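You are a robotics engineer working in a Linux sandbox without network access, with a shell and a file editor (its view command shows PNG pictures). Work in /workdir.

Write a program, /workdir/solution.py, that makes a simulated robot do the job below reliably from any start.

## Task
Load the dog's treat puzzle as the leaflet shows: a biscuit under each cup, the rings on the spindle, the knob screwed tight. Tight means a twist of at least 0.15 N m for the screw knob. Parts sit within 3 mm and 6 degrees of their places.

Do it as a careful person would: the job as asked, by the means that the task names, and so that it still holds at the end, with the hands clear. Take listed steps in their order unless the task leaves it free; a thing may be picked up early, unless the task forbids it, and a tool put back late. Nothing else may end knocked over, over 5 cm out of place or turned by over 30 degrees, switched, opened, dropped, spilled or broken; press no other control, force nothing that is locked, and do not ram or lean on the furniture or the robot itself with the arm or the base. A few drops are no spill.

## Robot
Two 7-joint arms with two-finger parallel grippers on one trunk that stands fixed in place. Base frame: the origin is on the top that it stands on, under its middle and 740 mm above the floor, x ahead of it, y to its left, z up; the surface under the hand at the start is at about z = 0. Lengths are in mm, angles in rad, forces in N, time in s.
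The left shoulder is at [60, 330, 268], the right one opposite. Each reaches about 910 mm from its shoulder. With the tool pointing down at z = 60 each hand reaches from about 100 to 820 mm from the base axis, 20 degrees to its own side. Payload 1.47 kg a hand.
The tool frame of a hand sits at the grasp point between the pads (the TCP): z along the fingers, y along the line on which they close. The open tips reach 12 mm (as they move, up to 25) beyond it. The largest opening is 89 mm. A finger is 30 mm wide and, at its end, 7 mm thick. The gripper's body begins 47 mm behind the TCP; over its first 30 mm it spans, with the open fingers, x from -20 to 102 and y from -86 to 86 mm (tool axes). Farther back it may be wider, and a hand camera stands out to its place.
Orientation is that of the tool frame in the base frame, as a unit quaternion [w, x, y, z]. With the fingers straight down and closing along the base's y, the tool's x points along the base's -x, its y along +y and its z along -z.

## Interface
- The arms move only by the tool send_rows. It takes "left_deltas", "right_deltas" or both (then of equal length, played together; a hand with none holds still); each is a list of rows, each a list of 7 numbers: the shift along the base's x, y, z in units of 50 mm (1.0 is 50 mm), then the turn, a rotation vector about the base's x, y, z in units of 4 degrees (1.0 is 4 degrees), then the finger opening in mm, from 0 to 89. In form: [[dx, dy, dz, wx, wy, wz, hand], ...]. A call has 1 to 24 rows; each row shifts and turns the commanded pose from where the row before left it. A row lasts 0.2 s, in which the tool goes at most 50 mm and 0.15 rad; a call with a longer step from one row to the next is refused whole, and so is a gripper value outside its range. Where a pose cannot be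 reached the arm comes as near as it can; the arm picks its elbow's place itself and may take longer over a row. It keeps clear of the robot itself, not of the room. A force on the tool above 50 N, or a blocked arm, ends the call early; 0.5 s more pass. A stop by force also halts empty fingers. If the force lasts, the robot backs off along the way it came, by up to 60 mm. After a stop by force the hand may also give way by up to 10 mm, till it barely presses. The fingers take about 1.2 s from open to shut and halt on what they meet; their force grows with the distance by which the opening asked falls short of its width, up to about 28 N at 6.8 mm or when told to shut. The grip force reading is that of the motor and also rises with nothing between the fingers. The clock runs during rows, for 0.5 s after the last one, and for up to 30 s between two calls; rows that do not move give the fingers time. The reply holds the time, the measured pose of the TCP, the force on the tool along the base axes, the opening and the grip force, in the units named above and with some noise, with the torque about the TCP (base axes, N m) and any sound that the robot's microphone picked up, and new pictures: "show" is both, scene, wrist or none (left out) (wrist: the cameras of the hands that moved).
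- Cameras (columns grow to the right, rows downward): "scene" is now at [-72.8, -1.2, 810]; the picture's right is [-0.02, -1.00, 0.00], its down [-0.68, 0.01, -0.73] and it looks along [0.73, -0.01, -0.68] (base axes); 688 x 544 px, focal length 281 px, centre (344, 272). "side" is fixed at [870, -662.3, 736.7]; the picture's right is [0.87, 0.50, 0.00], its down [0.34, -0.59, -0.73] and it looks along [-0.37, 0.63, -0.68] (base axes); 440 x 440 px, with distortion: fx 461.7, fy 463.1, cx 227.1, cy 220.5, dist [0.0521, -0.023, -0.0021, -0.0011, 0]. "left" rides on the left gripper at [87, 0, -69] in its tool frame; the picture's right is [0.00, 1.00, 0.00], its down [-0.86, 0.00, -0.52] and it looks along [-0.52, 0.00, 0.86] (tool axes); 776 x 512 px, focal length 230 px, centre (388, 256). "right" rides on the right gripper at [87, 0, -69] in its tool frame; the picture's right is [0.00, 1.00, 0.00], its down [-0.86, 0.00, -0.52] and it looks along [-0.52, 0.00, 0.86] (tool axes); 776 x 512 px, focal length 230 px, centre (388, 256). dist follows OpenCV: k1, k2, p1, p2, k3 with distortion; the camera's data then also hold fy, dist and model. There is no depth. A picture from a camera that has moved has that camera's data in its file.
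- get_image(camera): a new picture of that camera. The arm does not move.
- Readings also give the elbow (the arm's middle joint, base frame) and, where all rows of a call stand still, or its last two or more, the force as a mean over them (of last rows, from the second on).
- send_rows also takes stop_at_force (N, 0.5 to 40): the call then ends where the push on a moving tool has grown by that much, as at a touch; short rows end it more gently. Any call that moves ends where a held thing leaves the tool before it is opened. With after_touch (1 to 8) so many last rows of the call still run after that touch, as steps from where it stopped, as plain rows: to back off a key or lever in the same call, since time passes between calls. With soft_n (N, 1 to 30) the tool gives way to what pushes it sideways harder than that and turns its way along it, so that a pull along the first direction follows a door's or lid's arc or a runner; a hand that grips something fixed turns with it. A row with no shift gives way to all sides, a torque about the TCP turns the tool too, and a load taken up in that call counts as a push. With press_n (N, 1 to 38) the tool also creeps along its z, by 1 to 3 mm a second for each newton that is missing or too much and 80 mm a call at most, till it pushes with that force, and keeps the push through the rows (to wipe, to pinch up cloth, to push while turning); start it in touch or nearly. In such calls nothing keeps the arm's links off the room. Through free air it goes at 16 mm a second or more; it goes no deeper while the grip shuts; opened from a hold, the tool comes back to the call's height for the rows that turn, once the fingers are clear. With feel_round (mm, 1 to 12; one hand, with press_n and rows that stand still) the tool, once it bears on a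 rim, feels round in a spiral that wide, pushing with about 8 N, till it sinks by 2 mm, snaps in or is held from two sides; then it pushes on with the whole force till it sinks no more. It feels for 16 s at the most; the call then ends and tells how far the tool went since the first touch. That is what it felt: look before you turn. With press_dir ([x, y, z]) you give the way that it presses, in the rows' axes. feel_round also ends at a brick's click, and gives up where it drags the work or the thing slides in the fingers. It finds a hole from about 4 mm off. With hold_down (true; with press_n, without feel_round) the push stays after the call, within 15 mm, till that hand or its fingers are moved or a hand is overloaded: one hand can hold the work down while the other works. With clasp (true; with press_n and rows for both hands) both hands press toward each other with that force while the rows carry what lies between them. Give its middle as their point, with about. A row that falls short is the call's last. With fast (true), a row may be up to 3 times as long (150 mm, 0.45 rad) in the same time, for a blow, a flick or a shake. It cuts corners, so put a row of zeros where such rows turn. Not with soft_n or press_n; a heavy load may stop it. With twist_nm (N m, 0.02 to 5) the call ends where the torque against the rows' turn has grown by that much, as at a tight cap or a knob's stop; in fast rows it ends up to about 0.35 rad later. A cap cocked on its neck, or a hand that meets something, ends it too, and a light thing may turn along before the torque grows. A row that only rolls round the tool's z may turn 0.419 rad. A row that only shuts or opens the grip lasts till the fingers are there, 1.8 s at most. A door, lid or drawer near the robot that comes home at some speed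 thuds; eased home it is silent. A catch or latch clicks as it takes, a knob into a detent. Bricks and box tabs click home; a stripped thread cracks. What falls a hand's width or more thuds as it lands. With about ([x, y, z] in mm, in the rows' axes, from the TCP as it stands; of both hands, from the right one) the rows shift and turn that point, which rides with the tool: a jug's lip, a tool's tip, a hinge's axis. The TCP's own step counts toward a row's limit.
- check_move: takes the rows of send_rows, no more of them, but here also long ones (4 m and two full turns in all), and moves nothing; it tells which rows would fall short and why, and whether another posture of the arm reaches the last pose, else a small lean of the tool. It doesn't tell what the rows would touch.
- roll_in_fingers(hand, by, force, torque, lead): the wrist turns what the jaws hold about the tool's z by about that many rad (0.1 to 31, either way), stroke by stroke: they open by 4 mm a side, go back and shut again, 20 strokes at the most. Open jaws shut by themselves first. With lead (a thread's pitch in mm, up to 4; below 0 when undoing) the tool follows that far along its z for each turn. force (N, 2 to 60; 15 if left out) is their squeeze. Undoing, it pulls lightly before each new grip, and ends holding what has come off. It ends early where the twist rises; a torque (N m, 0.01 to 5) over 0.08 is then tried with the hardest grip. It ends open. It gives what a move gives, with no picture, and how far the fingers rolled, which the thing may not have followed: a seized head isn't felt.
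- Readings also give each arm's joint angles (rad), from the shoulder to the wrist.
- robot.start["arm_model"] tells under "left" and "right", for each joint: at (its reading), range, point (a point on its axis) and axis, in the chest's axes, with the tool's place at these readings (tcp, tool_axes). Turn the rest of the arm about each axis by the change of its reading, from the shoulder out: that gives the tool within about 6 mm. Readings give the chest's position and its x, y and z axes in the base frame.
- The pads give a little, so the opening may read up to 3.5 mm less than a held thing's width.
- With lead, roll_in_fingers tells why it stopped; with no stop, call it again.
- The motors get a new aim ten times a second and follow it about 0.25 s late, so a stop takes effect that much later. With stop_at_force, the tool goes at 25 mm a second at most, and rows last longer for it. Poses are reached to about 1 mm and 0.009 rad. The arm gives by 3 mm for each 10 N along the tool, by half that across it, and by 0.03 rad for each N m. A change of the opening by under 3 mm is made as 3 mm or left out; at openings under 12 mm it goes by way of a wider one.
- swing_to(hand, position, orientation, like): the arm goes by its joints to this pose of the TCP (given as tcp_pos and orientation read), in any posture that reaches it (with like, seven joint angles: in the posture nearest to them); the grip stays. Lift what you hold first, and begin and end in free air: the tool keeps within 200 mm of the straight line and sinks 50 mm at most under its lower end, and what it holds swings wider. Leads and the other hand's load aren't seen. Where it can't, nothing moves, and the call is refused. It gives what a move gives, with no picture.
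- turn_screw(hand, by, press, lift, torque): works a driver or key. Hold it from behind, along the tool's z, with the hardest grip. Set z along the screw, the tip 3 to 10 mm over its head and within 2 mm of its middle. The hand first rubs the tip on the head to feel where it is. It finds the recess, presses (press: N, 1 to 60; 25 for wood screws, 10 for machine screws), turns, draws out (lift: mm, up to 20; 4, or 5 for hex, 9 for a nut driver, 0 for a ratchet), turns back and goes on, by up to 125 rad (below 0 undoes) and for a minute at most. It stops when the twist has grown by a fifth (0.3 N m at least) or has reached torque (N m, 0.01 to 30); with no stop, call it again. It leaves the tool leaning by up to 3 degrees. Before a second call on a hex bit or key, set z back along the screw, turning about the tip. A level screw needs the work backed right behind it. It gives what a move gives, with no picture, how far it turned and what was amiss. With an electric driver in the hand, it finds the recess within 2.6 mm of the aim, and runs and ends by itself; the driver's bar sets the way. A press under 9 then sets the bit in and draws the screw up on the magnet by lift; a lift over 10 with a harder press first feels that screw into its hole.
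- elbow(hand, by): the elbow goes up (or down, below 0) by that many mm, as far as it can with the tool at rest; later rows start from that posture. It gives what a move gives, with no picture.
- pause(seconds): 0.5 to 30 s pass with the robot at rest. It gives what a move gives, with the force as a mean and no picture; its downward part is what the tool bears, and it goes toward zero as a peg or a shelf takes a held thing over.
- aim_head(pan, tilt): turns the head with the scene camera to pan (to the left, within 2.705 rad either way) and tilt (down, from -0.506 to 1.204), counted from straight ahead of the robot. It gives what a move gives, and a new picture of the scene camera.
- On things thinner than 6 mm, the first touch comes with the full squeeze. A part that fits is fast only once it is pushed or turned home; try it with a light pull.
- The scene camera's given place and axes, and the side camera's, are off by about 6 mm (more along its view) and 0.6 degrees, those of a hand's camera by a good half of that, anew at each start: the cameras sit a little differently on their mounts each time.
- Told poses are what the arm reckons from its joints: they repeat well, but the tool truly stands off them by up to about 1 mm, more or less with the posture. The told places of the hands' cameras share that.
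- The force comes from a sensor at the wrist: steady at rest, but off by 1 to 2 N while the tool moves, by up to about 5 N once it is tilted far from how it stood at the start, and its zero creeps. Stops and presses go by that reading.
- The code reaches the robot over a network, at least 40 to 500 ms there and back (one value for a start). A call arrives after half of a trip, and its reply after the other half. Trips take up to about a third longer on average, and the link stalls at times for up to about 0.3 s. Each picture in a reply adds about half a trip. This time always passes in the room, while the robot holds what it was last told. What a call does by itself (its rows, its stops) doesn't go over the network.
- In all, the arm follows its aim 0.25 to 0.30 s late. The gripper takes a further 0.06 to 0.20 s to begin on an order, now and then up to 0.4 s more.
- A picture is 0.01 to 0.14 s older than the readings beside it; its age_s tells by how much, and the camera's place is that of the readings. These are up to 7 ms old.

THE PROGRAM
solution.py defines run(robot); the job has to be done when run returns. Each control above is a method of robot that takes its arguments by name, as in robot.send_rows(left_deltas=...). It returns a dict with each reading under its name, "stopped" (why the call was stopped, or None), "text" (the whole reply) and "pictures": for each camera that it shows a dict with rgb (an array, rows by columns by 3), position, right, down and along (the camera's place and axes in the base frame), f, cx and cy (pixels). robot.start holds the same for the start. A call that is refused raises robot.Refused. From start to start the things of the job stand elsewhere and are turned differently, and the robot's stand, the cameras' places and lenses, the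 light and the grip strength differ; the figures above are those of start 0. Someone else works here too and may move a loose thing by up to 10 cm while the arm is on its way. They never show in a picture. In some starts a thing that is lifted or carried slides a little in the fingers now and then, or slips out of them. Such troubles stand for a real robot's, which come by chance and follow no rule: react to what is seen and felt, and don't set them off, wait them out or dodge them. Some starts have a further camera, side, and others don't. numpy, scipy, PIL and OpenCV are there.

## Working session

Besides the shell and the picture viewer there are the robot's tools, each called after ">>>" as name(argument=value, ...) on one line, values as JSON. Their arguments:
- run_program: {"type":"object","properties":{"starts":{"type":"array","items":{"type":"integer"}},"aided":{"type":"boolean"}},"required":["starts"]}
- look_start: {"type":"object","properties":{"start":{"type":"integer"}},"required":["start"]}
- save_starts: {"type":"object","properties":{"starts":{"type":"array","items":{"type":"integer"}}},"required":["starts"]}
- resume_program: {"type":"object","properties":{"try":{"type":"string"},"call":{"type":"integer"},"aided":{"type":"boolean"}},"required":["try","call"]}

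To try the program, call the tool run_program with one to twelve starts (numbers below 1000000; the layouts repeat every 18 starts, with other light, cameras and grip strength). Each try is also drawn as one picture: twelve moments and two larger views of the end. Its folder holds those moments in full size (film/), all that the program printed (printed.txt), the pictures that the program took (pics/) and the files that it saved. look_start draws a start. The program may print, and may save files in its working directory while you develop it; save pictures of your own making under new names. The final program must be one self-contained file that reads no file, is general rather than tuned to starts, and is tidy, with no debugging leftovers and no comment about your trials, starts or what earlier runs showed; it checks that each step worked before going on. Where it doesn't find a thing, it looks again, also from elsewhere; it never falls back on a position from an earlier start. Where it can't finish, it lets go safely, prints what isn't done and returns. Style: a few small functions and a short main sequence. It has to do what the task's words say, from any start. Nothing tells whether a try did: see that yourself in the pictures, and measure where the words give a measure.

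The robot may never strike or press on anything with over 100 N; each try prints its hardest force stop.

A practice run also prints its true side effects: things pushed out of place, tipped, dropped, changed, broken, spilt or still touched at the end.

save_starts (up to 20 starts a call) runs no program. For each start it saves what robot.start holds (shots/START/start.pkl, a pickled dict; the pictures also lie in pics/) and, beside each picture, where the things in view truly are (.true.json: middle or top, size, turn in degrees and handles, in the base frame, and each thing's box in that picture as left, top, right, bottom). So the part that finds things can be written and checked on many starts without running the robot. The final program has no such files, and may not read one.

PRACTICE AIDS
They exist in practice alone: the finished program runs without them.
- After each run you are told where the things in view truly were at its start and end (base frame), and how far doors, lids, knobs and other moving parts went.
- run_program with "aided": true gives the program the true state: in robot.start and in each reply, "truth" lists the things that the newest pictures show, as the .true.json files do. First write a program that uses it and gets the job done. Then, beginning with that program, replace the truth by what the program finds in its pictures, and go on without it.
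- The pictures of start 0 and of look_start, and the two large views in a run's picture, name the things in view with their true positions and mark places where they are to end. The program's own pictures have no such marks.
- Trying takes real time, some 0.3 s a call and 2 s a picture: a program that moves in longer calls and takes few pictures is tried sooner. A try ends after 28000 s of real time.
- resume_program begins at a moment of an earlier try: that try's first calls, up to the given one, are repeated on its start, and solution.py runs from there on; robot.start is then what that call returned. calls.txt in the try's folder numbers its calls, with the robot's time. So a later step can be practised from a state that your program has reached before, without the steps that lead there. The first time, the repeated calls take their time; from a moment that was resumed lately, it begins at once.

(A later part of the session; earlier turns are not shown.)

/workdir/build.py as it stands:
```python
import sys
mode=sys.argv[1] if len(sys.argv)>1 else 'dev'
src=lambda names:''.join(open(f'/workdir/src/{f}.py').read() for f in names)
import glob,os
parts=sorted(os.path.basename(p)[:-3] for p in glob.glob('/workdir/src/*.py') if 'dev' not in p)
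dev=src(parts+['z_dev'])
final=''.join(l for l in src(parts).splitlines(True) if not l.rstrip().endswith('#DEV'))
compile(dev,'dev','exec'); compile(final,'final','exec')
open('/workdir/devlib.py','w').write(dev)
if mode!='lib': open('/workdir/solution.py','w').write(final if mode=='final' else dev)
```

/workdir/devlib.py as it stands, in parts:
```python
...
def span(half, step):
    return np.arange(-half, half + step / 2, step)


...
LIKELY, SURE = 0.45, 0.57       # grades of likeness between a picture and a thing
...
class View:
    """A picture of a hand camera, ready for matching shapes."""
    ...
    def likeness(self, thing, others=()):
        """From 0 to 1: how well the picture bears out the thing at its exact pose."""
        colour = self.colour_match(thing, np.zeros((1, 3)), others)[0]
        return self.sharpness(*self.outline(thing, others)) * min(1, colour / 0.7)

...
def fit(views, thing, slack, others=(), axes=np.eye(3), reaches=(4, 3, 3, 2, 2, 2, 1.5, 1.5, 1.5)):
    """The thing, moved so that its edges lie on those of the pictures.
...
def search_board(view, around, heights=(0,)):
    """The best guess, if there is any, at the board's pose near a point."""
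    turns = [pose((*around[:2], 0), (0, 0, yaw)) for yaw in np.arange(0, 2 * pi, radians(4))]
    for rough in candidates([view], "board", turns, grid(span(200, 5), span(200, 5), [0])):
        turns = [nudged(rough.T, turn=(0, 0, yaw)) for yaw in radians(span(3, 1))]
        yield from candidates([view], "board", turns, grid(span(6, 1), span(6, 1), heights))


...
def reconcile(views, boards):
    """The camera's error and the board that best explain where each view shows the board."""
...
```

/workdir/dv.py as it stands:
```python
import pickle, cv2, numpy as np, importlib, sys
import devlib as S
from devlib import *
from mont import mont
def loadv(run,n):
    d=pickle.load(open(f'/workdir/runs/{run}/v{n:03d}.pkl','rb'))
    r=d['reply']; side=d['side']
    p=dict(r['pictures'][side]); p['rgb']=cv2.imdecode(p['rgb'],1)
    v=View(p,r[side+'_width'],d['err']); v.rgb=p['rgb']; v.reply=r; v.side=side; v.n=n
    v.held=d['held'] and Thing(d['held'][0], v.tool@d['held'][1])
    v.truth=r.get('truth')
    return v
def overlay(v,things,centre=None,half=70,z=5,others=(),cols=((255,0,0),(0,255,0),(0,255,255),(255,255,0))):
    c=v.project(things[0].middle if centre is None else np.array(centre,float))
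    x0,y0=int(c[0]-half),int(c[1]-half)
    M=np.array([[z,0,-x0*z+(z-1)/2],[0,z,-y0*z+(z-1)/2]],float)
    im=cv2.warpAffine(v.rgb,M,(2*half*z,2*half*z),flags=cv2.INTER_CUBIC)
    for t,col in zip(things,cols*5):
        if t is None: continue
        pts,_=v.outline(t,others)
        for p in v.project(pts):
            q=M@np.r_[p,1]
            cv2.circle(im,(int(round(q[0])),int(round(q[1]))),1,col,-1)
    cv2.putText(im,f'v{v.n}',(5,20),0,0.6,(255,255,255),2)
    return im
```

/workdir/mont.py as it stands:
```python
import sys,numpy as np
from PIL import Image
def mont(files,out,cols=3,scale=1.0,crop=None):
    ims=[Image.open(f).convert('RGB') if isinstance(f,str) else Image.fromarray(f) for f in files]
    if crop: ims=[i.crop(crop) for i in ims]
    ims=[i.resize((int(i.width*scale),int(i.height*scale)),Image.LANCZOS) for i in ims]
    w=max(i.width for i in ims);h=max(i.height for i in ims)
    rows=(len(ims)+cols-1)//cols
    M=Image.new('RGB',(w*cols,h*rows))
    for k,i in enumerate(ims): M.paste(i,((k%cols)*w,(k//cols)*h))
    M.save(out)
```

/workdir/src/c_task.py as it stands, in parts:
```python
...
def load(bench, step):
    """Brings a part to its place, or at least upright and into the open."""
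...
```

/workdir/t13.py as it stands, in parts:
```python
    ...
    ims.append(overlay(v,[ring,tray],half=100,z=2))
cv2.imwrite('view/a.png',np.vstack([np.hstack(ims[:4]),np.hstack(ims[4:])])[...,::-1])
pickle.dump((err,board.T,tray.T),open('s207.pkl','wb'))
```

>>> run_program(starts=[400,401,402,403,404,405,406,407,408,409,410,411])

```text
start 400: the program ran to its end; ended at 969 s after 428 calls; force stops 0; side effects: none; picture: runs/035_start400/film.png
truly, at the start (base frame, mm): puzzle board middle [481.0, -56.0, 46.0], turned 96.0 degrees; marrow biscuit middle [550.0, -430.0, 14.0], turned 90.0 degrees; red puzzle cup middle [423.0, 179.0, 28.0], turned 68.0 degrees; marrow biscuit middle [550.0, -380.0, 14.0], turned 90.0 degrees; yellow puzzle cup middle [435.0, 242.0, 28.0], turned 107.0 degrees; marrow biscuit middle [550.0, -330.0, 14.0], turned 90.0 degrees; green puzzle cup middle [438.0, 306.0, 28.0], turned 72.0 degrees; marrow biscuit middle [550.0, -280.0, 14.0], turned 90.0 degrees; blue puzzle cup middle [439.0, 370.0, 28.0], turned 112.0 degrees; ring biscuit middle [478.0, -395.0, 10.0], turned 90.0 degrees; chew ring middle [516.0, 163.0, 10.0], turned 65.0 degrees; ring biscuit middle [478.0, -315.0, 10.0], turned 90.0 degrees; chew ring middle [512.0, 265.0, 10.0], turned 87.0 degrees; screw knob middle [516.0, 350.0, 18.0], turned 87.0 degrees; leaflet middle [208.0, -25.0, 133.0], turned 105.0 degrees; parts tray middle [476.0, 272.0, 7.0], turned 87.0 degrees
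truly, at the end (base frame, mm): puzzle board middle [564.0, -40.0, 46.0], turned 89.0 degrees; marrow biscuit middle [605.0, -139.0, 31.0], turned 104.0 degrees; red puzzle cup middle [521.0, -138.0, 45.0], turned 22.0 degrees; marrow biscuit middle [526.0, 60.0, 31.0], turned 118.0 degrees; yellow puzzle cup middle [525.0, 59.0, 45.0], turned 88.0 degrees; marrow biscuit middle [521.0, -137.0, 31.0], turned 105.0 degrees; green puzzle cup middle [604.0, -139.0, 45.0], turned 28.0 degrees; marrow biscuit middle [609.0, 56.0, 31.0], turned 119.0 degrees; blue puzzle cup middle [607.0, 56.0, 45.0], turned 89.0 degrees; ring biscuit middle [566.0, -40.0, 57.0], turned 118.0 degrees; chew ring middle [564.0, -40.0, 45.0], turned 79.0 degrees; ring biscuit middle [566.0, -40.0, 33.0], turned 119.0 degrees; chew ring middle [565.0, -40.0, 69.0], turned 56.0 degrees; screw knob middle [564.0, -40.0, 89.0], turned 33.0 degrees; treat tray middle [511.0, -348.0, 7.0], turned 89.0 degrees; parts tray middle [476.0, 273.0, 7.0], turned 87.0 degrees
Trying again, as the puzzle board has moved between the views.
The puzzle is loaded and its knob is tight.

start 401: the program ran to its end; ended at 1203 s after 466 calls; force stops 0; side effects: none; picture: runs/035_start401/film.png
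truly, at the start (base frame, mm): puzzle board middle [494.0, -46.0, 46.0], turned -158.0 degrees; marrow biscuit middle [589.0, -398.0, 14.0], turned 91.0 degrees; red puzzle cup middle [477.0, 176.0, 28.0], turned 85.0 degrees; marrow biscuit middle [588.0, -348.0, 14.0], turned 91.0 degrees; yellow puzzle cup middle [482.0, 241.0, 28.0], turned 105.0 degrees; marrow biscuit middle [587.0, -298.0, 14.0], turned 91.0 degrees; green puzzle cup middle [488.0, 306.0, 28.0], turned 70.0 degrees; marrow biscuit middle [587.0, -248.0, 14.0], turned 91.0 degrees; blue puzzle cup middle [491.0, 370.0, 28.0], turned 110.0 degrees; ring biscuit middle [516.0, -364.0, 10.0], turned 91.0 degrees; chew ring middle [554.0, 180.0, 10.0], turned 85.0 degrees; ring biscuit middle [515.0, -284.0, 10.0], turned 91.0 degrees; chew ring middle [560.0, 262.0, 10.0], turned 85.0 degrees; screw knob middle [567.0, 348.0, 18.0], turned 85.0 degrees; parts tray middle [525.0, 271.0, 7.0], turned 85.0 degrees; leaflet middle [205.0, -23.0, 133.0], turned 92.0 degrees
truly, at the end (base frame, mm): puzzle board middle [495.0, -45.0, 46.0], turned -158.0 degrees; marrow biscuit middle [388.0, -43.0, 31.0], turned 128.0 degrees; red puzzle cup middle [601.0, -48.0, 45.0], turned 62.0 degrees; marrow biscuit middle [602.0, -47.0, 31.0], turned 113.0 degrees; yellow puzzle cup middle [420.0, -121.0, 45.0], turned 22.0 degrees; marrow biscuit middle [570.0, 30.0, 31.0], turned 128.0 degrees; green puzzle cup middle [569.0, 30.0, 45.0], turned 23.0 degrees; marrow biscuit middle [420.0, -121.0, 31.0], turned 68.0 degrees; blue puzzle cup middle [386.0, -42.0, 45.0], turned 58.0 degrees; ring biscuit middle [495.0, -45.0, 33.0], turned 126.0 degrees; chew ring middle [494.0, -45.0, 45.0], turned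 89.0 degrees; ring biscuit middle [495.0, -45.0, 57.0], turned 109.0 degrees; chew ring middle [495.0, -46.0, 69.0], turned 43.0 degrees; screw knob middle [495.0, -45.0, 89.0], turned -46.0 degrees; treat tray middle [548.0, -324.0, 7.0], turned 91.0 degrees; parts tray middle [525.0, 271.0, 7.0], turned 85.0 degrees
The puzzle is loaded and its knob is tight.

start 402: the program ran to its end; ended at 984 s after 425 calls; force stops 0; side effects: none; picture: runs/035_start402/film.png
truly, at the start (base frame, mm): puzzle board middle [476.0, -51.0, 46.0], turned 97.0 degrees; marrow biscuit middle [596.0, -429.0, 14.0], turned 116.0 degrees; red puzzle cup middle [500.0, 174.0, 28.0], turned 90.0 degrees; marrow biscuit middle [575.0, -384.0, 14.0], turned 116.0 degrees; yellow puzzle cup middle [500.0, 239.0, 28.0], turned 110.0 degrees; marrow biscuit middle [553.0, -339.0, 14.0], turned 116.0 degrees; green puzzle cup middle [500.0, 304.0, 28.0], turned 75.0 degrees; marrow biscuit middle [531.0, -294.0, 14.0], turned 116.0 degrees; blue puzzle cup middle [498.0, 368.0, 28.0], turned 115.0 degrees; ring biscuit middle [516.0, -429.0, 10.0], turned 116.0 degrees; chew ring middle [576.0, 184.0, 10.0], turned 90.0 degrees; ring biscuit middle [482.0, -357.0, 10.0], turned 116.0 degrees; chew ring middle [576.0, 266.0, 10.0], turned 90.0 degrees; screw knob middle [576.0, 352.0, 18.0], turned 90.0 degrees; leaflet middle [245.0, 4.0, 133.0], turned 92.0 degrees; treat tray middle [528.0, -379.0, 7.0], turned 116.0 degrees
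truly, at the end (base frame, mm): puzzle board middle [474.0, -51.0, 46.0], turned 96.0 degrees; marrow biscuit middle [527.0, -143.0, 31.0], turned 166.0 degrees; red puzzle cup middle [444.0, -153.0, 45.0], turned 36.0 degrees; marrow biscuit middle [506.0, 52.0, 31.0], turned 151.0 degrees; yellow puzzle cup middle [422.0, 41.0, 45.0], turned 96.0 degrees; marrow biscuit middle [423.0, 43.0, 31.0], turned -179.0 degrees; green puzzle cup middle [527.0, -144.0, 45.0], turned 36.0 degrees; marrow biscuit middle [444.0, -153.0, 31.0], turned 167.0 degrees; blue puzzle cup middle [503.0, 50.0, 45.0], turned 96.0 degrees; ring biscuit middle [474.0, -49.0, 57.0], turned -172.0 degrees; chew ring middle [475.0, -51.0, 45.0], turned 95.0 degrees; ring biscuit middle [474.0, -51.0, 33.0], turned 169.0 degrees; chew ring middle [474.0, -52.0, 69.0], turned 51.0 degrees; screw knob middle [474.0, -51.0, 89.0], turned 28.0 degrees; treat tray middle [528.0, -378.0, 7.0], turned 115.0 degrees; parts tray middle [540.0, 272.0, 7.0], turned 90.0 degrees
The puzzle is loaded and its knob is tight.

start 403: the program ran to its end; ended at 122 s after 35 calls; force stops 0; side effects: none; picture: runs/035_start403/film.png
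truly, at the start (base frame, mm): puzzle board middle [548.0, -98.0, 46.0], turned -10.0 degrees; marrow biscuit middle [622.0, -476.0, 14.0], turned 88.0 degrees; red puzzle cup middle [511.0, 127.0, 28.0], turned 88.0 degrees; marrow biscuit middle [624.0, -426.0, 14.0], turned 88.0 degrees; yellow puzzle cup middle [513.0, 192.0, 28.0], turned 108.0 degrees; marrow biscuit middle [626.0, -376.0, 14.0], turned 88.0 degrees; green puzzle cup middle [516.0, 257.0, 28.0], turned 73.0 degrees; marrow biscuit middle [628.0, -326.0, 14.0], turned 88.0 degrees; blue puzzle cup middle [516.0, 321.0, 28.0], turned 113.0 degrees; ring biscuit middle [551.0, -438.0, 10.0], turned 88.0 degrees; chew ring middle [587.0, 135.0, 10.0], turned 88.0 degrees; ring biscuit middle [554.0, -358.0, 10.0], turned 88.0 degrees; chew ring middle [590.0, 217.0, 10.0], turned 88.0 degrees; screw knob middle [593.0, 303.0, 18.0], turned 88.0 degrees; leaflet middle [265.0, -87.0, 133.0], turned 90.0 degrees; treat tray middle [585.0, -399.0, 7.0], turned 88.0 degrees
truly, at the end (base frame, mm): puzzle board middle [548.0, -98.0, 46.0], turned -10.0 degrees; marrow biscuit middle [622.0, -476.0, 14.0], turned 88.0 degrees; red puzzle cup middle [511.0, 127.0, 28.0], turned 88.0 degrees; marrow biscuit middle [624.0, -426.0, 14.0], turned 88.0 degrees; yellow puzzle cup middle [513.0, 192.0, 28.0], turned 108.0 degrees; marrow biscuit middle [626.0, -376.0, 14.0], turned 88.0 degrees; green puzzle cup middle [516.0, 257.0, 28.0], turned 73.0 degrees; marrow biscuit middle [628.0, -326.0, 14.0], turned 88.0 degrees; blue puzzle cup middle [516.0, 321.0, 28.0], turned 113.0 degrees; ring biscuit middle [551.0, -438.0, 10.0], turned 88.0 degrees; chew ring middle [587.0, 135.0, 10.0], turned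 88.0 degrees; ring biscuit middle [554.0, -358.0, 10.0], turned 88.0 degrees; chew ring middle [590.0, 217.0, 10.0], turned 88.0 degrees; screw knob middle [593.0, 303.0, 18.0], turned 88.0 degrees; treat tray middle [585.0, -399.0, 7.0], turned 88.0 degrees; parts tray middle [554.0, 224.0, 7.0], turned 88.0 degrees
Trying again, as the puzzle board has moved between the views.
Trying again, as the puzzle board has moved between the views.
Trying again, as the puzzle board has moved between the views.
Trying again, as the puzzle board has moved between the views.
Stopped, as the puzzle board was not found. Not done: placing 4 x marrow biscuit, placing 1 x red cup, placing 1 x yellow cup, placing 1 x green cup, placing 1 x blue cup, placing 2 x ring biscuit, placing 2 x chew ring, placing 1 x screw knob, tightening the knob.

start 404: the program ran to its end; ended at 944 s after 411 calls; force stops 0; side effects: none; picture: runs/035_start404/film.png
truly, at the start (base frame, mm): puzzle board middle [484.0, -45.0, 46.0], turned 24.0 degrees; marrow biscuit middle [549.0, -411.0, 14.0], turned 93.0 degrees; red puzzle cup middle [480.0, 177.0, 28.0], turned 88.0 degrees; marrow biscuit middle [546.0, -361.0, 14.0], turned 93.0 degrees; yellow puzzle cup middle [482.0, 242.0, 28.0], turned 108.0 degrees; marrow biscuit middle [543.0, -311.0, 14.0], turned 93.0 degrees; green puzzle cup middle [484.0, 307.0, 28.0], turned 73.0 degrees; marrow biscuit middle [540.0, -261.0, 14.0], turned 93.0 degrees; blue puzzle cup middle [484.0, 371.0, 28.0], turned 113.0 degrees; ring biscuit middle [475.0, -380.0, 10.0], turned 93.0 degrees; chew ring middle [556.0, 184.0, 10.0], turned 88.0 degrees; ring biscuit middle [470.0, -301.0, 10.0], turned 93.0 degrees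; chew ring middle [559.0, 266.0, 10.0], turned 88.0 degrees; screw knob middle [561.0, 352.0, 18.0], turned 88.0 degrees; leaflet middle [193.0, -66.0, 133.0], turned 92.0 degrees; treat tray middle [505.0, -339.0, 7.0], turned 93.0 degrees
truly, at the end (base frame, mm): puzzle board middle [483.0, -45.0, 46.0], turned 24.0 degrees; marrow biscuit middle [589.0, -44.0, 31.0], turned 118.0 degrees; red puzzle cup middle [377.0, -46.0, 45.0], turned 38.0 degrees; marrow biscuit middle [411.0, -123.0, 31.0], turned 162.0 degrees; yellow puzzle cup middle [555.0, 34.0, 45.0], turned 114.0 degrees; marrow biscuit middle [556.0, 33.0, 31.0], turned 133.0 degrees; green puzzle cup middle [411.0, -124.0, 45.0], turned 24.0 degrees; marrow biscuit middle [376.0, -47.0, 31.0], turned 88.0 degrees; blue puzzle cup middle [587.0, -44.0, 45.0], turned 96.0 degrees; ring biscuit middle [483.0, -45.0, 33.0], turned 132.0 degrees; chew ring middle [483.0, -45.0, 45.0], turned 97.0 degrees; ring biscuit middle [483.0, -44.0, 57.0], turned 117.0 degrees; chew ring middle [483.0, -46.0, 69.0], turned 52.0 degrees; screw knob middle [483.0, -45.0, 89.0], turned 32.0 degrees; treat tray middle [505.0, -339.0, 7.0], turned 93.0 degrees; parts tray middle [523.0, 273.0, 7.0], turned 88.0 degrees
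The puzzle is loaded and its knob is tight.

start 405: the program ran to its end; ended at 1130 s after 438 calls; force stops 0; side effects: none; picture: runs/035_start405/film.png
truly, at the start (base frame, mm): puzzle board middle [473.0, -93.0, 46.0], turned 171.0 degrees; marrow biscuit middle [532.0, -428.0, 14.0], turned 93.0 degrees; red puzzle cup middle [426.0, 89.0, 24.0], turned 172.0 degrees; marrow biscuit middle [529.0, -378.0, 14.0], turned 93.0 degrees; yellow puzzle cup middle [467.0, 241.0, 28.0], turned 114.0 degrees; marrow biscuit middle [526.0, -329.0, 14.0], turned 93.0 degrees; green puzzle cup middle [462.0, 306.0, 28.0], turned 79.0 degrees; marrow biscuit middle [523.0, -279.0, 14.0], turned 93.0 degrees; blue puzzle cup middle [455.0, 369.0, 28.0], turned 119.0 degrees; ring biscuit middle [458.0, -398.0, 10.0], turned 93.0 degrees; chew ring middle [456.0, 163.0, 10.0], turned 8.0 degrees; ring biscuit middle [453.0, -318.0, 10.0], turned 93.0 degrees; chew ring middle [541.0, 273.0, 10.0], turned 94.0 degrees; screw knob middle [535.0, 359.0, 18.0], turned 94.0 degrees; leaflet middle [197.0, -62.0, 133.0], turned 89.0 degrees; treat tray middle [487.0, -356.0, 7.0], turned 93.0 degrees
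truly, at the end (base frame, mm): puzzle board middle [472.0, -94.0, 46.0], turned 171.0 degrees; marrow biscuit middle [563.0, -151.0, 31.0], turned 159.0 degrees; red puzzle cup middle [563.0, -151.0, 45.0], turned 147.0 degrees; marrow biscuit middle [576.0, -67.0, 31.0], turned 128.0 degrees; yellow puzzle cup middle [368.0, -120.0, 45.0], turned 81.0 degrees; marrow biscuit middle [369.0, -119.0, 31.0], turned 173.0 degrees; green puzzle cup middle [576.0, -69.0, 45.0], turned 51.0 degrees; marrow biscuit middle [382.0, -37.0, 31.0], turned 129.0 degrees; blue puzzle cup middle [380.0, -38.0, 45.0], turned 98.0 degrees; ring biscuit middle [473.0, -93.0, 33.0], turned 129.0 degrees; chew ring middle [473.0, -94.0, 45.0], turned -75.0 degrees; ring biscuit middle [472.0, -93.0, 57.0], turned 114.0 degrees; chew ring middle [472.0, -94.0, 69.0], turned 55.0 degrees; screw knob middle [472.0, -94.0, 89.0], turned 6.0 degrees; treat tray middle [487.0, -356.0, 7.0], turned 93.0 degrees; parts tray middle [508.0, 280.0, 7.0], turned 95.0 degrees
The puzzle is loaded and its knob is tight.

start 406: the program ran to its end; ended at 1007 s after 450 calls; force stops 0; side effects: none; picture: runs/035_start406/film.png
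truly, at the start (base frame, mm): puzzle board middle [425.0, -61.0, 46.0], turned 95.0 degrees; marrow biscuit middle [512.0, -430.0, 14.0], turned 91.0 degrees; red puzzle cup middle [450.0, 174.0, 28.0], turned 90.0 degrees; marrow biscuit middle [511.0, -380.0, 14.0], turned 91.0 degrees; yellow puzzle cup middle [450.0, 239.0, 28.0], turned 110.0 degrees; marrow biscuit middle [510.0, -330.0, 14.0], turned 91.0 degrees; green puzzle cup middle [450.0, 304.0, 28.0], turned 75.0 degrees; marrow biscuit middle [510.0, -280.0, 14.0], turned 91.0 degrees; blue puzzle cup middle [448.0, 368.0, 28.0], turned 115.0 degrees; ring biscuit middle [439.0, -396.0, 10.0], turned 91.0 degrees; chew ring middle [526.0, 184.0, 10.0], turned 90.0 degrees; ring biscuit middle [438.0, -316.0, 10.0], turned 91.0 degrees; chew ring middle [526.0, 266.0, 10.0], turned 90.0 degrees; screw knob middle [526.0, 352.0, 18.0], turned 90.0 degrees; treat tray middle [471.0, -355.0, 7.0], turned 91.0 degrees; leaflet middle [212.0, -34.0, 133.0], turned 89.0 degrees
truly, at the end (base frame, mm): puzzle board middle [423.0, -62.0, 46.0], turned 97.0 degrees; marrow biscuit middle [372.0, 32.0, 31.0], turned -174.0 degrees; red puzzle cup middle [392.0, -164.0, 45.0], turned 81.0 degrees; marrow biscuit middle [476.0, -154.0, 31.0], turned 172.0 degrees; yellow puzzle cup middle [370.0, 31.0, 45.0], turned 96.0 degrees; marrow biscuit middle [454.0, 40.0, 31.0], turned 142.0 degrees; green puzzle cup middle [476.0, -155.0, 45.0], turned 37.0 degrees; marrow biscuit middle [393.0, -163.0, 31.0], turned 68.0 degrees; blue puzzle cup middle [452.0, 40.0, 45.0], turned 96.0 degrees; ring biscuit middle [424.0, -62.0, 33.0], turned 128.0 degrees; chew ring middle [424.0, -63.0, 69.0], turned 97.0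 degrees; ring biscuit middle [424.0, -61.0, 57.0], turned 128.0 degrees; chew ring middle [424.0, -62.0, 45.0], turned 47.0 degrees; screw knob middle [423.0, -62.0, 89.0], turned 35.0 degrees; treat tray middle [471.0, -355.0, 7.0], turned 91.0 degrees; parts tray middle [490.0, 272.0, 7.0], turned 90.0 degrees
The puzzle is loaded and its knob is tight.

start 407: the program ran to its end; ended at 977 s after 417 calls; force stops 0; side effects: none; picture: runs/035_start407/film.png
truly, at the start (base frame, mm): puzzle board middle [488.0, -106.0, 46.0], turned 83.0 degrees; marrow biscuit middle [585.0, -482.0, 14.0], turned 94.0 degrees; red puzzle cup middle [501.0, 127.0, 28.0], turned 91.0 degrees; marrow biscuit middle [582.0, -432.0, 14.0], turned 94.0 degrees; yellow puzzle cup middle [499.0, 192.0, 28.0], turned 111.0 degrees; marrow biscuit middle [578.0, -382.0, 14.0], turned 94.0 degrees; green puzzle cup middle [498.0, 257.0, 28.0], turned 76.0 degrees; marrow biscuit middle [575.0, -332.0, 14.0], turned 94.0 degrees; blue puzzle cup middle [494.0, 321.0, 28.0], turned 116.0 degrees; ring biscuit middle [511.0, -452.0, 10.0], turned 94.0 degrees; chew ring middle [592.0, 130.0, 10.0], turned 15.0 degrees; ring biscuit middle [505.0, -372.0, 10.0], turned 94.0 degrees; chew ring middle [574.0, 221.0, 10.0], turned 91.0 degrees; screw knob middle [572.0, 307.0, 18.0], turned 91.0 degrees; leaflet middle [269.0, -126.0, 133.0], turned 89.0 degrees; treat tray middle [540.0, -410.0, 7.0], turned 94.0 degrees
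truly, at the end (base frame, mm): puzzle board middle [487.0, -106.0, 46.0], turned 80.0 degrees; marrow biscuit middle [463.0, -2.0, 31.0], turned 130.0 degrees; red puzzle cup middle [429.0, -195.0, 45.0], turned 67.0 degrees; marrow biscuit middle [430.0, -196.0, 31.0], turned 159.0 degrees; yellow puzzle cup middle [463.0, -2.0, 45.0], turned 80.0 degrees; marrow biscuit middle [546.0, -16.0, 31.0], turned 129.0 degrees; green puzzle cup middle [512.0, -210.0, 45.0], turned 20.0 degrees; marrow biscuit middle [513.0, -210.0, 31.0], turned 144.0 degrees; blue puzzle cup middle [543.0, -16.0, 45.0], turned 80.0 degrees; ring biscuit middle [489.0, -106.0, 57.0], turned 128.0 degrees; chew ring middle [488.0, -106.0, 45.0], turned 4.0 degrees; ring biscuit middle [488.0, -107.0, 33.0], turned 114.0 degrees; chew ring middle [488.0, -106.0, 69.0], turned 51.0 degrees; screw knob middle [487.0, -106.0, 89.0], turned 28.0 degrees; treat tray middle [540.0, -410.0, 7.0], turned 94.0 degrees; parts tray middle [538.0, 226.0, 7.0], turned 91.0 degrees
The puzzle is loaded and its knob is tight.

start 408: the program ran to its end; ended at 1035 s after 406 calls; force stops 0; side effects: none; picture: runs/035_start408/film.png
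truly, at the start (base frame, mm): puzzle board middle [543.0, -84.0, 46.0], turned 21.0 degrees; marrow biscuit middle [593.0, -481.0, 14.0], turned 79.0 degrees; red puzzle cup middle [511.0, 125.0, 28.0], turned 91.0 degrees; marrow biscuit middle [603.0, -432.0, 14.0], turned 79.0 degrees; yellow puzzle cup middle [510.0, 190.0, 28.0], turned 111.0 degrees; marrow biscuit middle [612.0, -383.0, 14.0], turned 79.0 degrees; green puzzle cup middle [510.0, 255.0, 28.0], turned 76.0 degrees; marrow biscuit middle [622.0, -334.0, 14.0], turned 79.0 degrees; blue puzzle cup middle [507.0, 319.0, 28.0], turned 116.0 degrees; ring biscuit middle [529.0, -433.0, 10.0], turned 79.0 degrees; chew ring middle [587.0, 136.0, 10.0], turned 91.0 degrees; ring biscuit middle [544.0, -355.0, 10.0], turned 79.0 degrees; chew ring middle [586.0, 218.0, 10.0], turned 91.0 degrees; screw knob middle [585.0, 304.0, 18.0], turned 91.0 degrees; parts tray middle [550.0, 223.0, 7.0], turned 91.0 degrees; leaflet middle [253.0, -143.0, 133.0], turned 91.0 degrees
truly, at the end (base frame, mm): puzzle board middle [542.0, -85.0, 46.0], turned 21.0 degrees; marrow biscuit middle [435.0, -81.0, 31.0], turned 175.0 degrees; red puzzle cup middle [436.0, -80.0, 45.0], turned 82.0 degrees; marrow biscuit middle [466.0, -159.0, 31.0], turned 115.0 degrees; yellow puzzle cup middle [619.0, -10.0, 45.0], turned 112.0 degrees; marrow biscuit middle [648.0, -88.0, 31.0], turned 114.0 degrees; green puzzle cup middle [466.0, -160.0, 45.0], turned 22.0 degrees; marrow biscuit middle [619.0, -10.0, 31.0], turned 70.0 degrees; blue puzzle cup middle [647.0, -89.0, 45.0], turned 94.0 degrees; ring biscuit middle [541.0, -86.0, 33.0], turned 178.0 degrees; chew ring middle [543.0, -85.0, 69.0], turned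 96.0 degrees; ring biscuit middle [541.0, -86.0, 57.0], turned 104.0 degrees; chew ring middle [542.0, -84.0, 45.0], turned 117.0 degrees; screw knob middle [542.0, -85.0, 89.0], turned 51.0 degrees; treat tray middle [568.0, -400.0, 7.0], turned 79.0 degrees; parts tray middle [550.0, 223.0, 7.0], turned 91.0 degrees
The puzzle is loaded and its knob is tight.

start 409: the program ran to its end; ended at 998 s after 432 calls; force stops 0; side effects: none; picture: runs/035_start409/film.png
truly, at the start (base frame, mm): puzzle board middle [457.0, -99.0, 46.0], turned -1.0 degrees; marrow biscuit middle [558.0, -411.0, 14.0], turned 87.0 degrees; red puzzle cup middle [567.0, 86.0, 24.0], turned -37.0 degrees; marrow biscuit middle [560.0, -361.0, 14.0], turned 87.0 degrees; yellow puzzle cup middle [450.0, 239.0, 28.0], turned 110.0 degrees; marrow biscuit middle [562.0, -311.0, 14.0], turned 87.0 degrees; green puzzle cup middle [450.0, 304.0, 28.0], turned 75.0 degrees; marrow biscuit middle [564.0, -261.0, 14.0], turned 87.0 degrees; blue puzzle cup middle [448.0, 368.0, 28.0], turned 115.0 degrees; ring biscuit middle [487.0, -373.0, 10.0], turned 87.0 degrees; chew ring middle [526.0, 184.0, 10.0], turned 90.0 degrees; ring biscuit middle [491.0, -293.0, 10.0], turned 87.0 degrees; chew ring middle [526.0, 266.0, 10.0], turned 90.0 degrees; screw knob middle [526.0, 352.0, 18.0], turned 90.0 degrees; leaflet middle [190.0, -50.0, 133.0], turned 90.0 degrees; treat tray middle [521.0, -334.0, 7.0], turned 87.0 degrees
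truly, at the end (base frame, mm): puzzle board middle [456.0, -100.0, 46.0], turned -1.0 degrees; marrow biscuit middle [554.0, -142.0, 31.0], turned 117.0 degrees; red puzzle cup middle [359.0, -57.0, 45.0], turned -65.0 degrees; marrow biscuit middle [555.0, -59.0, 31.0], turned 117.0 degrees; yellow puzzle cup middle [555.0, -59.0, 45.0], turned 89.0 degrees; marrow biscuit middle [358.0, -139.0, 31.0], turned 116.0 degrees; green puzzle cup middle [358.0, -140.0, 45.0], turned 0.0 degrees; marrow biscuit middle [359.0, -56.0, 31.0], turned 87.0 degrees; blue puzzle cup middle [551.0, -142.0, 45.0], turned 72.0 degrees; ring biscuit middle [456.0, -100.0, 33.0], turned 116.0 degrees; chew ring middle [457.0, -100.0, 69.0], turned 89.0 degrees; ring biscuit middle [457.0, -99.0, 57.0], turned 116.0 degrees; chew ring middle [456.0, -99.0, 45.0], turned 44.0 degrees; screw knob middle [456.0, -100.0, 89.0], turned 27.0 degrees; treat tray middle [521.0, -334.0, 7.0], turned 87.0 degrees; parts tray middle [490.0, 272.0, 7.0], turned 90.0 degrees
The puzzle is loaded and its knob is tight.

start 410: the program ran to its end; ended at 1162 s after 452 calls; force stops 0; side effects: none; picture: runs/035_start410/film.png
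truly, at the start (base frame, mm): puzzle board middle [546.0, -105.0, 46.0], turned -13.0 degrees; marrow biscuit middle [592.0, -464.0, 14.0], turned 109.0 degrees; red puzzle cup middle [500.0, 124.0, 28.0], turned 90.0 degrees; marrow biscuit middle [576.0, -416.0, 14.0], turned 109.0 degrees; yellow puzzle cup middle [500.0, 189.0, 28.0], turned 110.0 degrees; marrow biscuit middle [560.0, -369.0, 14.0], turned 109.0 degrees; green puzzle cup middle [500.0, 254.0, 28.0], turned 75.0 degrees; marrow biscuit middle [544.0, -322.0, 14.0], turned 109.0 degrees; blue puzzle cup middle [498.0, 318.0, 28.0], turned 115.0 degrees; ring biscuit middle [513.0, -454.0, 10.0], turned 109.0 degrees; chew ring middle [576.0, 134.0, 10.0], turned 90.0 degrees; ring biscuit middle [487.0, -378.0, 10.0], turned 109.0 degrees; chew ring middle [576.0, 216.0, 10.0], turned 90.0 degrees; screw knob middle [576.0, 302.0, 18.0], turned 90.0 degrees; leaflet middle [256.0, -140.0, 133.0], turned 91.0 degrees; treat tray middle [530.0, -405.0, 7.0], turned 109.0 degrees
truly, at the end (base frame, mm): puzzle board middle [543.0, -104.0, 46.0], turned -13.0 degrees; marrow biscuit middle [629.0, -167.0, 31.0], turned 155.0 degrees; red puzzle cup middle [456.0, -40.0, 45.0], turned 92.0 degrees; marrow biscuit middle [648.0, -86.0, 31.0], turned 170.0 degrees; yellow puzzle cup middle [648.0, -85.0, 45.0], turned 77.0 degrees; marrow biscuit middle [438.0, -122.0, 31.0], turned 140.0 degrees; green puzzle cup middle [437.0, -122.0, 45.0], turned 46.0 degrees; marrow biscuit middle [457.0, -41.0, 31.0], turned 170.0 degrees; blue puzzle cup middle [627.0, -166.0, 45.0], turned 59.0 degrees; ring biscuit middle [542.0, -105.0, 57.0], turned 115.0 degrees; chew ring middle [543.0, -104.0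, 69.0], turned 91.0 degrees; ring biscuit middle [544.0, -103.0, 33.0], turned 139.0 degrees; chew ring middle [543.0, -104.0, 45.0], turned 45.0 degrees; screw knob middle [543.0, -104.0, 89.0], turned 29.0 degrees; treat tray middle [530.0, -405.0, 7.0], turned 109.0 degrees; parts tray middle [540.0, 222.0, 7.0], turned 90.0 degrees
The puzzle is loaded and its knob is tight.

start 411: the program ran to its end; ended at 1025 s after 423 calls; force stops 1, the hardest at 50 N; side effects: none; picture: runs/035_start411/film.png
truly, at the start (base frame, mm): puzzle board middle [525.0, -42.0, 46.0], turned 83.0 degrees; marrow biscuit middle [579.0, -419.0, 14.0], turned 107.0 degrees; red puzzle cup middle [494.0, 175.0, 28.0], turned 90.0 degrees; marrow biscuit middle [564.0, -371.0, 14.0], turned 107.0 degrees; yellow puzzle cup middle [493.0, 240.0, 28.0], turned 110.0 degrees; marrow biscuit middle [550.0, -323.0, 14.0], turned 107.0 degrees; green puzzle cup middle [493.0, 305.0, 28.0], turned 75.0 degrees; marrow biscuit middle [536.0, -275.0, 14.0], turned 107.0 degrees; blue puzzle cup middle [491.0, 369.0, 28.0], turned 115.0 degrees; ring biscuit middle [500.0, -406.0, 10.0], turned 107.0 degrees; chew ring middle [570.0, 185.0, 10.0], turned 90.0 degrees; ring biscuit middle [477.0, -329.0, 10.0], turned 107.0 degrees; chew ring middle [569.0, 267.0, 10.0], turned 90.0 degrees; screw knob middle [569.0, 353.0, 18.0], turned 90.0 degrees; leaflet middle [244.0, -128.0, 133.0], turned 93.0 degrees; treat tray middle [519.0, -358.0, 7.0], turned 107.0 degrees
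truly, at the end (base frame, mm): puzzle board middle [524.0, -42.0, 46.0], turned 83.0 degrees; marrow biscuit middle [577.0, 50.0, 31.0], turned 131.0 degrees; red puzzle cup middle [472.0, -135.0, 45.0], turned 84.0 degrees; marrow biscuit middle [554.0, -145.0, 31.0], turned 160.0 degrees; yellow puzzle cup middle [494.0, 60.0, 45.0], turned 83.0 degrees; marrow biscuit middle [472.0, -134.0, 31.0], turned 160.0 degrees; green puzzle cup middle [555.0, -145.0, 45.0], turned 23.0 degrees; marrow biscuit middle [494.0, 60.0, 31.0], turned 130.0 degrees; blue puzzle cup middle [575.0, 51.0, 45.0], turned 84.0 degrees; ring biscuit middle [525.0, -42.0, 33.0], turned 145.0 degrees; chew ring middle [525.0, -43.0, 45.0], turned 93.0 degrees; ring biscuit middle [525.0, -42.0, 57.0], turned 130.0 degrees; chew ring middle [525.0, -42.0, 69.0], turned 53.0 degrees; screw knob middle [524.0, -42.0, 89.0], turned 40.0 degrees; treat tray middle [519.0, -358.0, 7.0], turned 107.0 degrees; parts tray middle [533.0, 273.0, 7.0], turned 90.0 degrees
The puzzle is loaded and its knob is tight.
```

```bash
cd /workdir && ls runs/035_start403/pics/*.png | xargs -n1 basename | tr '\n' ' '; cat runs/035_start403/calls.txt | tr '\n' ';'; echo; tail -45 runs/035_start411/calls.txt | tr '\n' ';'; grep -v "send_rows$" runs/035_start411/calls.txt | tr '\n' ';' | cut -c1-1500
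python3 build.py lib && cat > t15.py <<'E'
import json,glob,os
from dv import *
R='runs/035_start403/pics/'
def lv(f,w=88.8,err=np.eye(4)):
    p=json.load(open(f[:-3]+'json')); p['rgb']=cv2.imread(f)[...,::-1].copy()
    v=View(p,w,err); v.rgb=p['rgb']; v.n=int(os.path.basename(f)[:3]); return v
fs=[f for f in sorted(glob.glob(R+'*.png')) if '000_' not in f]
ims=[]
for k in range(0,8,4):
    views=[lv(f) for f in fs[k:k+4]]
    around=(500,-50,0); boards=[]; vs=[]
    for v in views:
        for rough in search_board(v,around,span(10,2)):
            b=fit([v],rough,(10,10,10,1,1,3)); print(v.n,fs[k][-9:],v.tool[:3,3].round(1),b.T[:3,3].round(1),np.degrees(Rotation.from_matrix(b.T[:3,:3]).as_rotvec()).round(1),round(v.likeness(b),2))
            ims.append(overlay(v,[b],half=200,z=1))
            if v.likeness(b)>LIKELY: boards.append(b); vs.append(v); around=b.T[:3,3]
    try: reconcile(vs,boards)
    except Trouble as t: print(t)
cv2.imwrite('view/a.png',np.vstack([np.hstack(ims[:4]),np.hstack(ims[4:8])])[...,::-1])
E
python3 t15.py
```

```text
000_left.png 000_right.png 000_scene.png 000_side.png 005_left.png 009_left.png 012_left.png 015_left.png 018_left.png 021_left.png 024_left.png 027_left.png 030_left.png 033_left.png 036_left.png 039_left.png 042_left.png 045_left.png 048_left.png 051_left.png 1 3.2 s swing_to;2 6.4 s swing_to;3 10.8 s send_rows;4 12.7 s send_rows;5 18.3 s send_rows;6 19.4 s send_rows;7 24.8 s send_rows;8 25.9 s send_rows;9 31.1 s send_rows;10 32.2 s send_rows;11 40.6 s send_rows;12 41.7 s send_rows;13 47.1 s send_rows;14 48.2 s send_rows;15 53.6 s send_rows;16 54.8 s send_rows;17 59.6 s send_rows;18 60.7 s send_rows;19 68.5 s send_rows;20 69.6 s send_rows;21 75.2 s send_rows;22 76.3 s send_rows;23 81.4 s send_rows;24 82.5 s send_rows;25 87.4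 s send_rows;26 88.5 s send_rows;27 96.4 s send_rows;28 97.6 s send_rows;29 102.8 s send_rows;30 103.8 s send_rows;31 108.7 s send_rows;32 109.8 s send_rows;33 114.8 s send_rows;34 115.9 s send_rows;35 122.1 s send_rows;
379 847.9 s roll_in_fingers;380 852.9 s send_rows;381 861.8 s roll_in_fingers;382 866.7 s send_rows;383 875.3 s roll_in_fingers;384 880.2 s send_rows;385 888.8 s roll_in_fingers;386 893.8 s send_rows;387 902.6 s roll_in_fingers;388 907.4 s send_rows;389 916.0 s roll_in_fingers;390 920.9 s send_rows;391 929.5 s roll_in_fingers;392 934.5 s send_rows;393 943.1 s roll_in_fingers;394 948.0 s send_rows;395 956.6 s roll_in_fingers;396 961.4 s send_rows;397 977.1 s roll_in_fingers;398 978.7 s send_rows;399 980.0 s send_rows;400 981.4 s send_rows;401 982.7 s send_rows;402 983.9 s send_rows;403 986.3 s send_rows;404 987.2 s send_rows;405 989.1 s send_rows;406 990.0 s send_rows;407 993.7 s send_rows;408 995.4 s send_rows;409 997.3 s send_rows;410 998.3 s send_rows;411 1001.1 s send_rows;412 1002.0 s send_rows;413 1003.9 s send_rows;414 1004.9 s send_rows;415 1008.8 s send_rows;416 1010.5 s send_rows;417 1012.3 s send_rows;418 1013.3 s send_rows;419 1016.4 s send_rows;420 1017.3 s send_rows;421 1019.4 s send_rows;422 1020.3 s send_rows;423 1025.3 s send_rows;1 2.9 s swing_to;2 5.9 s swing_to;371 793.4 s roll_in_fingers;373 807.2 s roll_in_fingers;375 820.7 s roll_in_fingers;377 834.5 s roll_in_fingers;379 847.9 s roll_in_fingers;381 861.8 s roll_in_fingers;383 875.3 s roll_in_fingers;385 888.8 s roll_in_fingers;387 902.6 s roll_in_fingers;389 916.0 s roll_in_fingers;391 929.5 s roll_in_fingers;393 943.1 s roll_in_fingers;395 956.6 s roll_in_fingers;397 977.1 s roll_in_fingers;
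5 _left.png [500.5 -49.3 189.5] [548.4 -97.5  -6.3] [ -0.3   0.1 -10.2] 0.8
9 _left.png [548.6 -97.3 144.7] [550.2 -98.4  -6.5] [ -0.2  -0.1 -10.1] 0.81
12 _left.png [550.5 -98.3 189.7] [551.9 -97.2  -6.7] [ -0.1  -0.4 -10.2] 0.67
15 _left.png [551.6 -97.3 144.8] [552.2 -94.4  -6.2] [-0.3  0.1 -9.6] 0.66
calibrated [-1.34 5.13 -4.59] [0.03 -0.01 0.20] board [549.96 -96.01] -10.26 rms [0.18 0.13 0.36 0.98]
the puzzle board has moved between the views
18 _left.png [500.6 -49.1 189.5] [548.4 -97.8  -6.1] [ -0.3   0.1 -10.2] 0.81
21 _left.png [548.6 -97.9 144.4] [550.2 -98.4  -6.5] [ -0.2  -0.1 -10.1] 0.82
24 _left.png [550.2 -98.8 190. ] [551.6 -97.3  -6.6] [ -0.1  -0.4 -10.1] 0.67
27 _left.png [552.  -97.  145.2] [552.  -94.4  -6.1] [-0.3 -0.  -9.6] 0.66
calibrated [-1.37 5.13 -4.60] [0.04 0.04 0.17] board [549.90 -96.20] -10.21 rms [0.21 0.14 0.39 1.02]
the puzzle board has moved between the views
```

View /workdir/view/a.png

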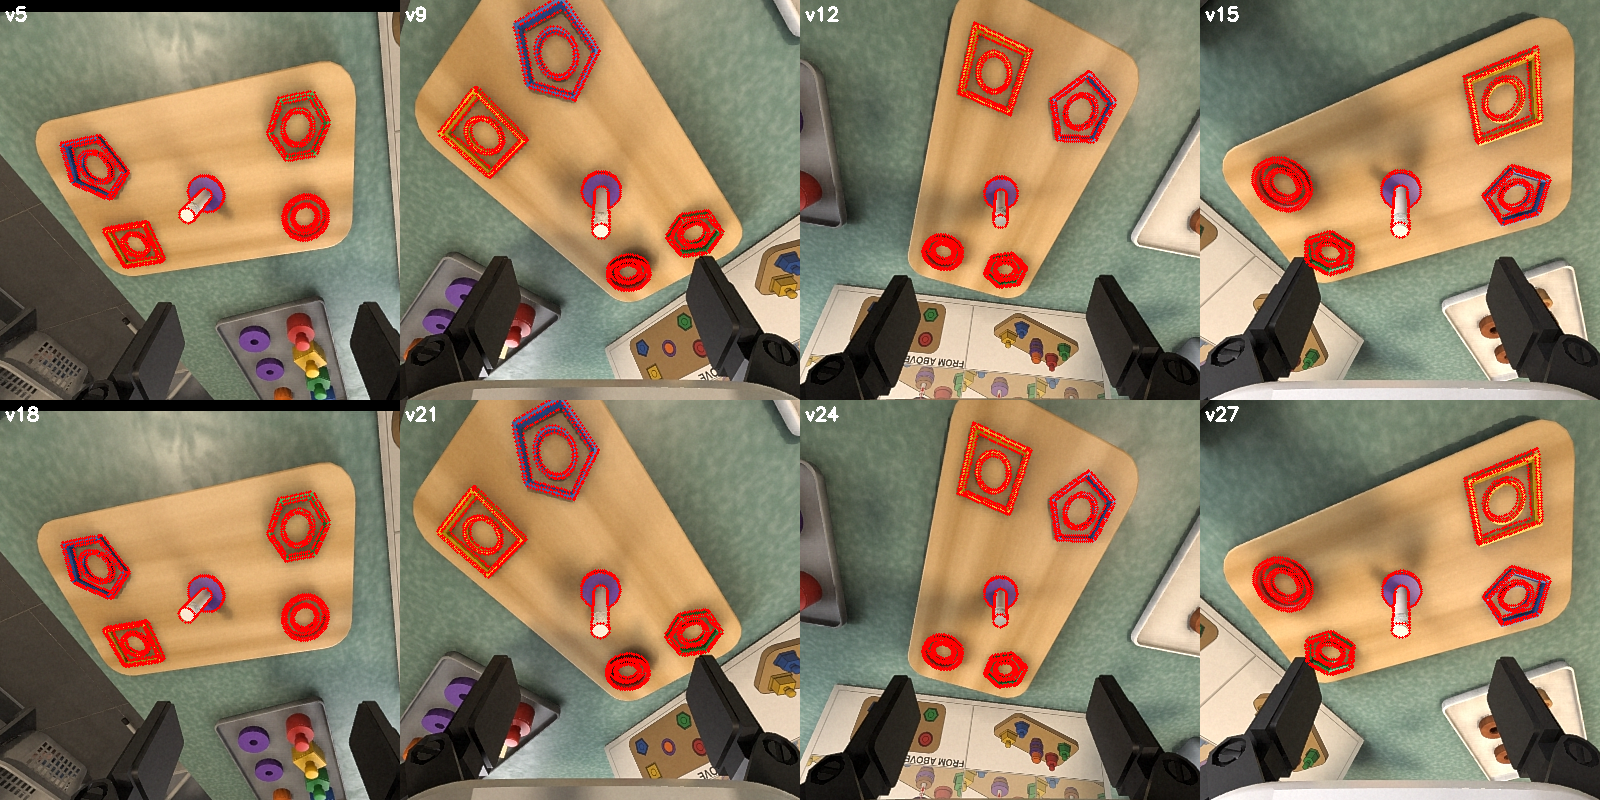

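```bash
cd /workdir; grep -h "^calibrated" runs/02[5-8]*/log.txt runs/03*/log.txt | awk 'NR%3==1' | sed 's/board.*rms/rms/' | awk '{m=0; for(i=9;i<=NF;i++){v=$i; gsub(/[][]/,"",v); if(v+0>m)m=v+0}; print m, $0}' | sort -rn | head -8; grep -h "^calibrated" runs/02[5-8]*/log.txt runs/03*/log.txt | wc -l
```

```text
0.27 calibrated [1.53 0.25 5.52] [-0.04 0.09 0.03] rms [0.27 0.08 0.16 0.12]
0.23 calibrated [1.22 0.62 1.15] [-0.02 -0.25 -0.12] rms [0.23 0.12 0.07 0.10]
0.22 calibrated [1.88 2.00 -6.33] [-0.18 -0.07 0.05] rms [0.16 0.10 0.08 0.22]
0.22 calibrated [-0.37 2.55 4.74] [0.34 -0.13 -0.08] rms [0.11 0.10 0.22 0.13]
0.21 calibrated [2.69 -0.51 1.41] [-0.00 0.39 0.15] rms [0.17 0.06 0.21 0.13]
0.21 calibrated [-0.15 0.57 1.26] [0.36 -0.07 -0.05] rms [0.12 0.08 0.21 0.07]
0.19 calibrated [5.11 3.39 -5.58] [0.35 -0.12 -0.12] rms [0.14 0.19 0.10 0.14]
0.19 calibrated [4.86 -1.76 -4.56] [-0.09 0.07 0.16] rms [0.19 0.09 0.08 0.09]
204
```

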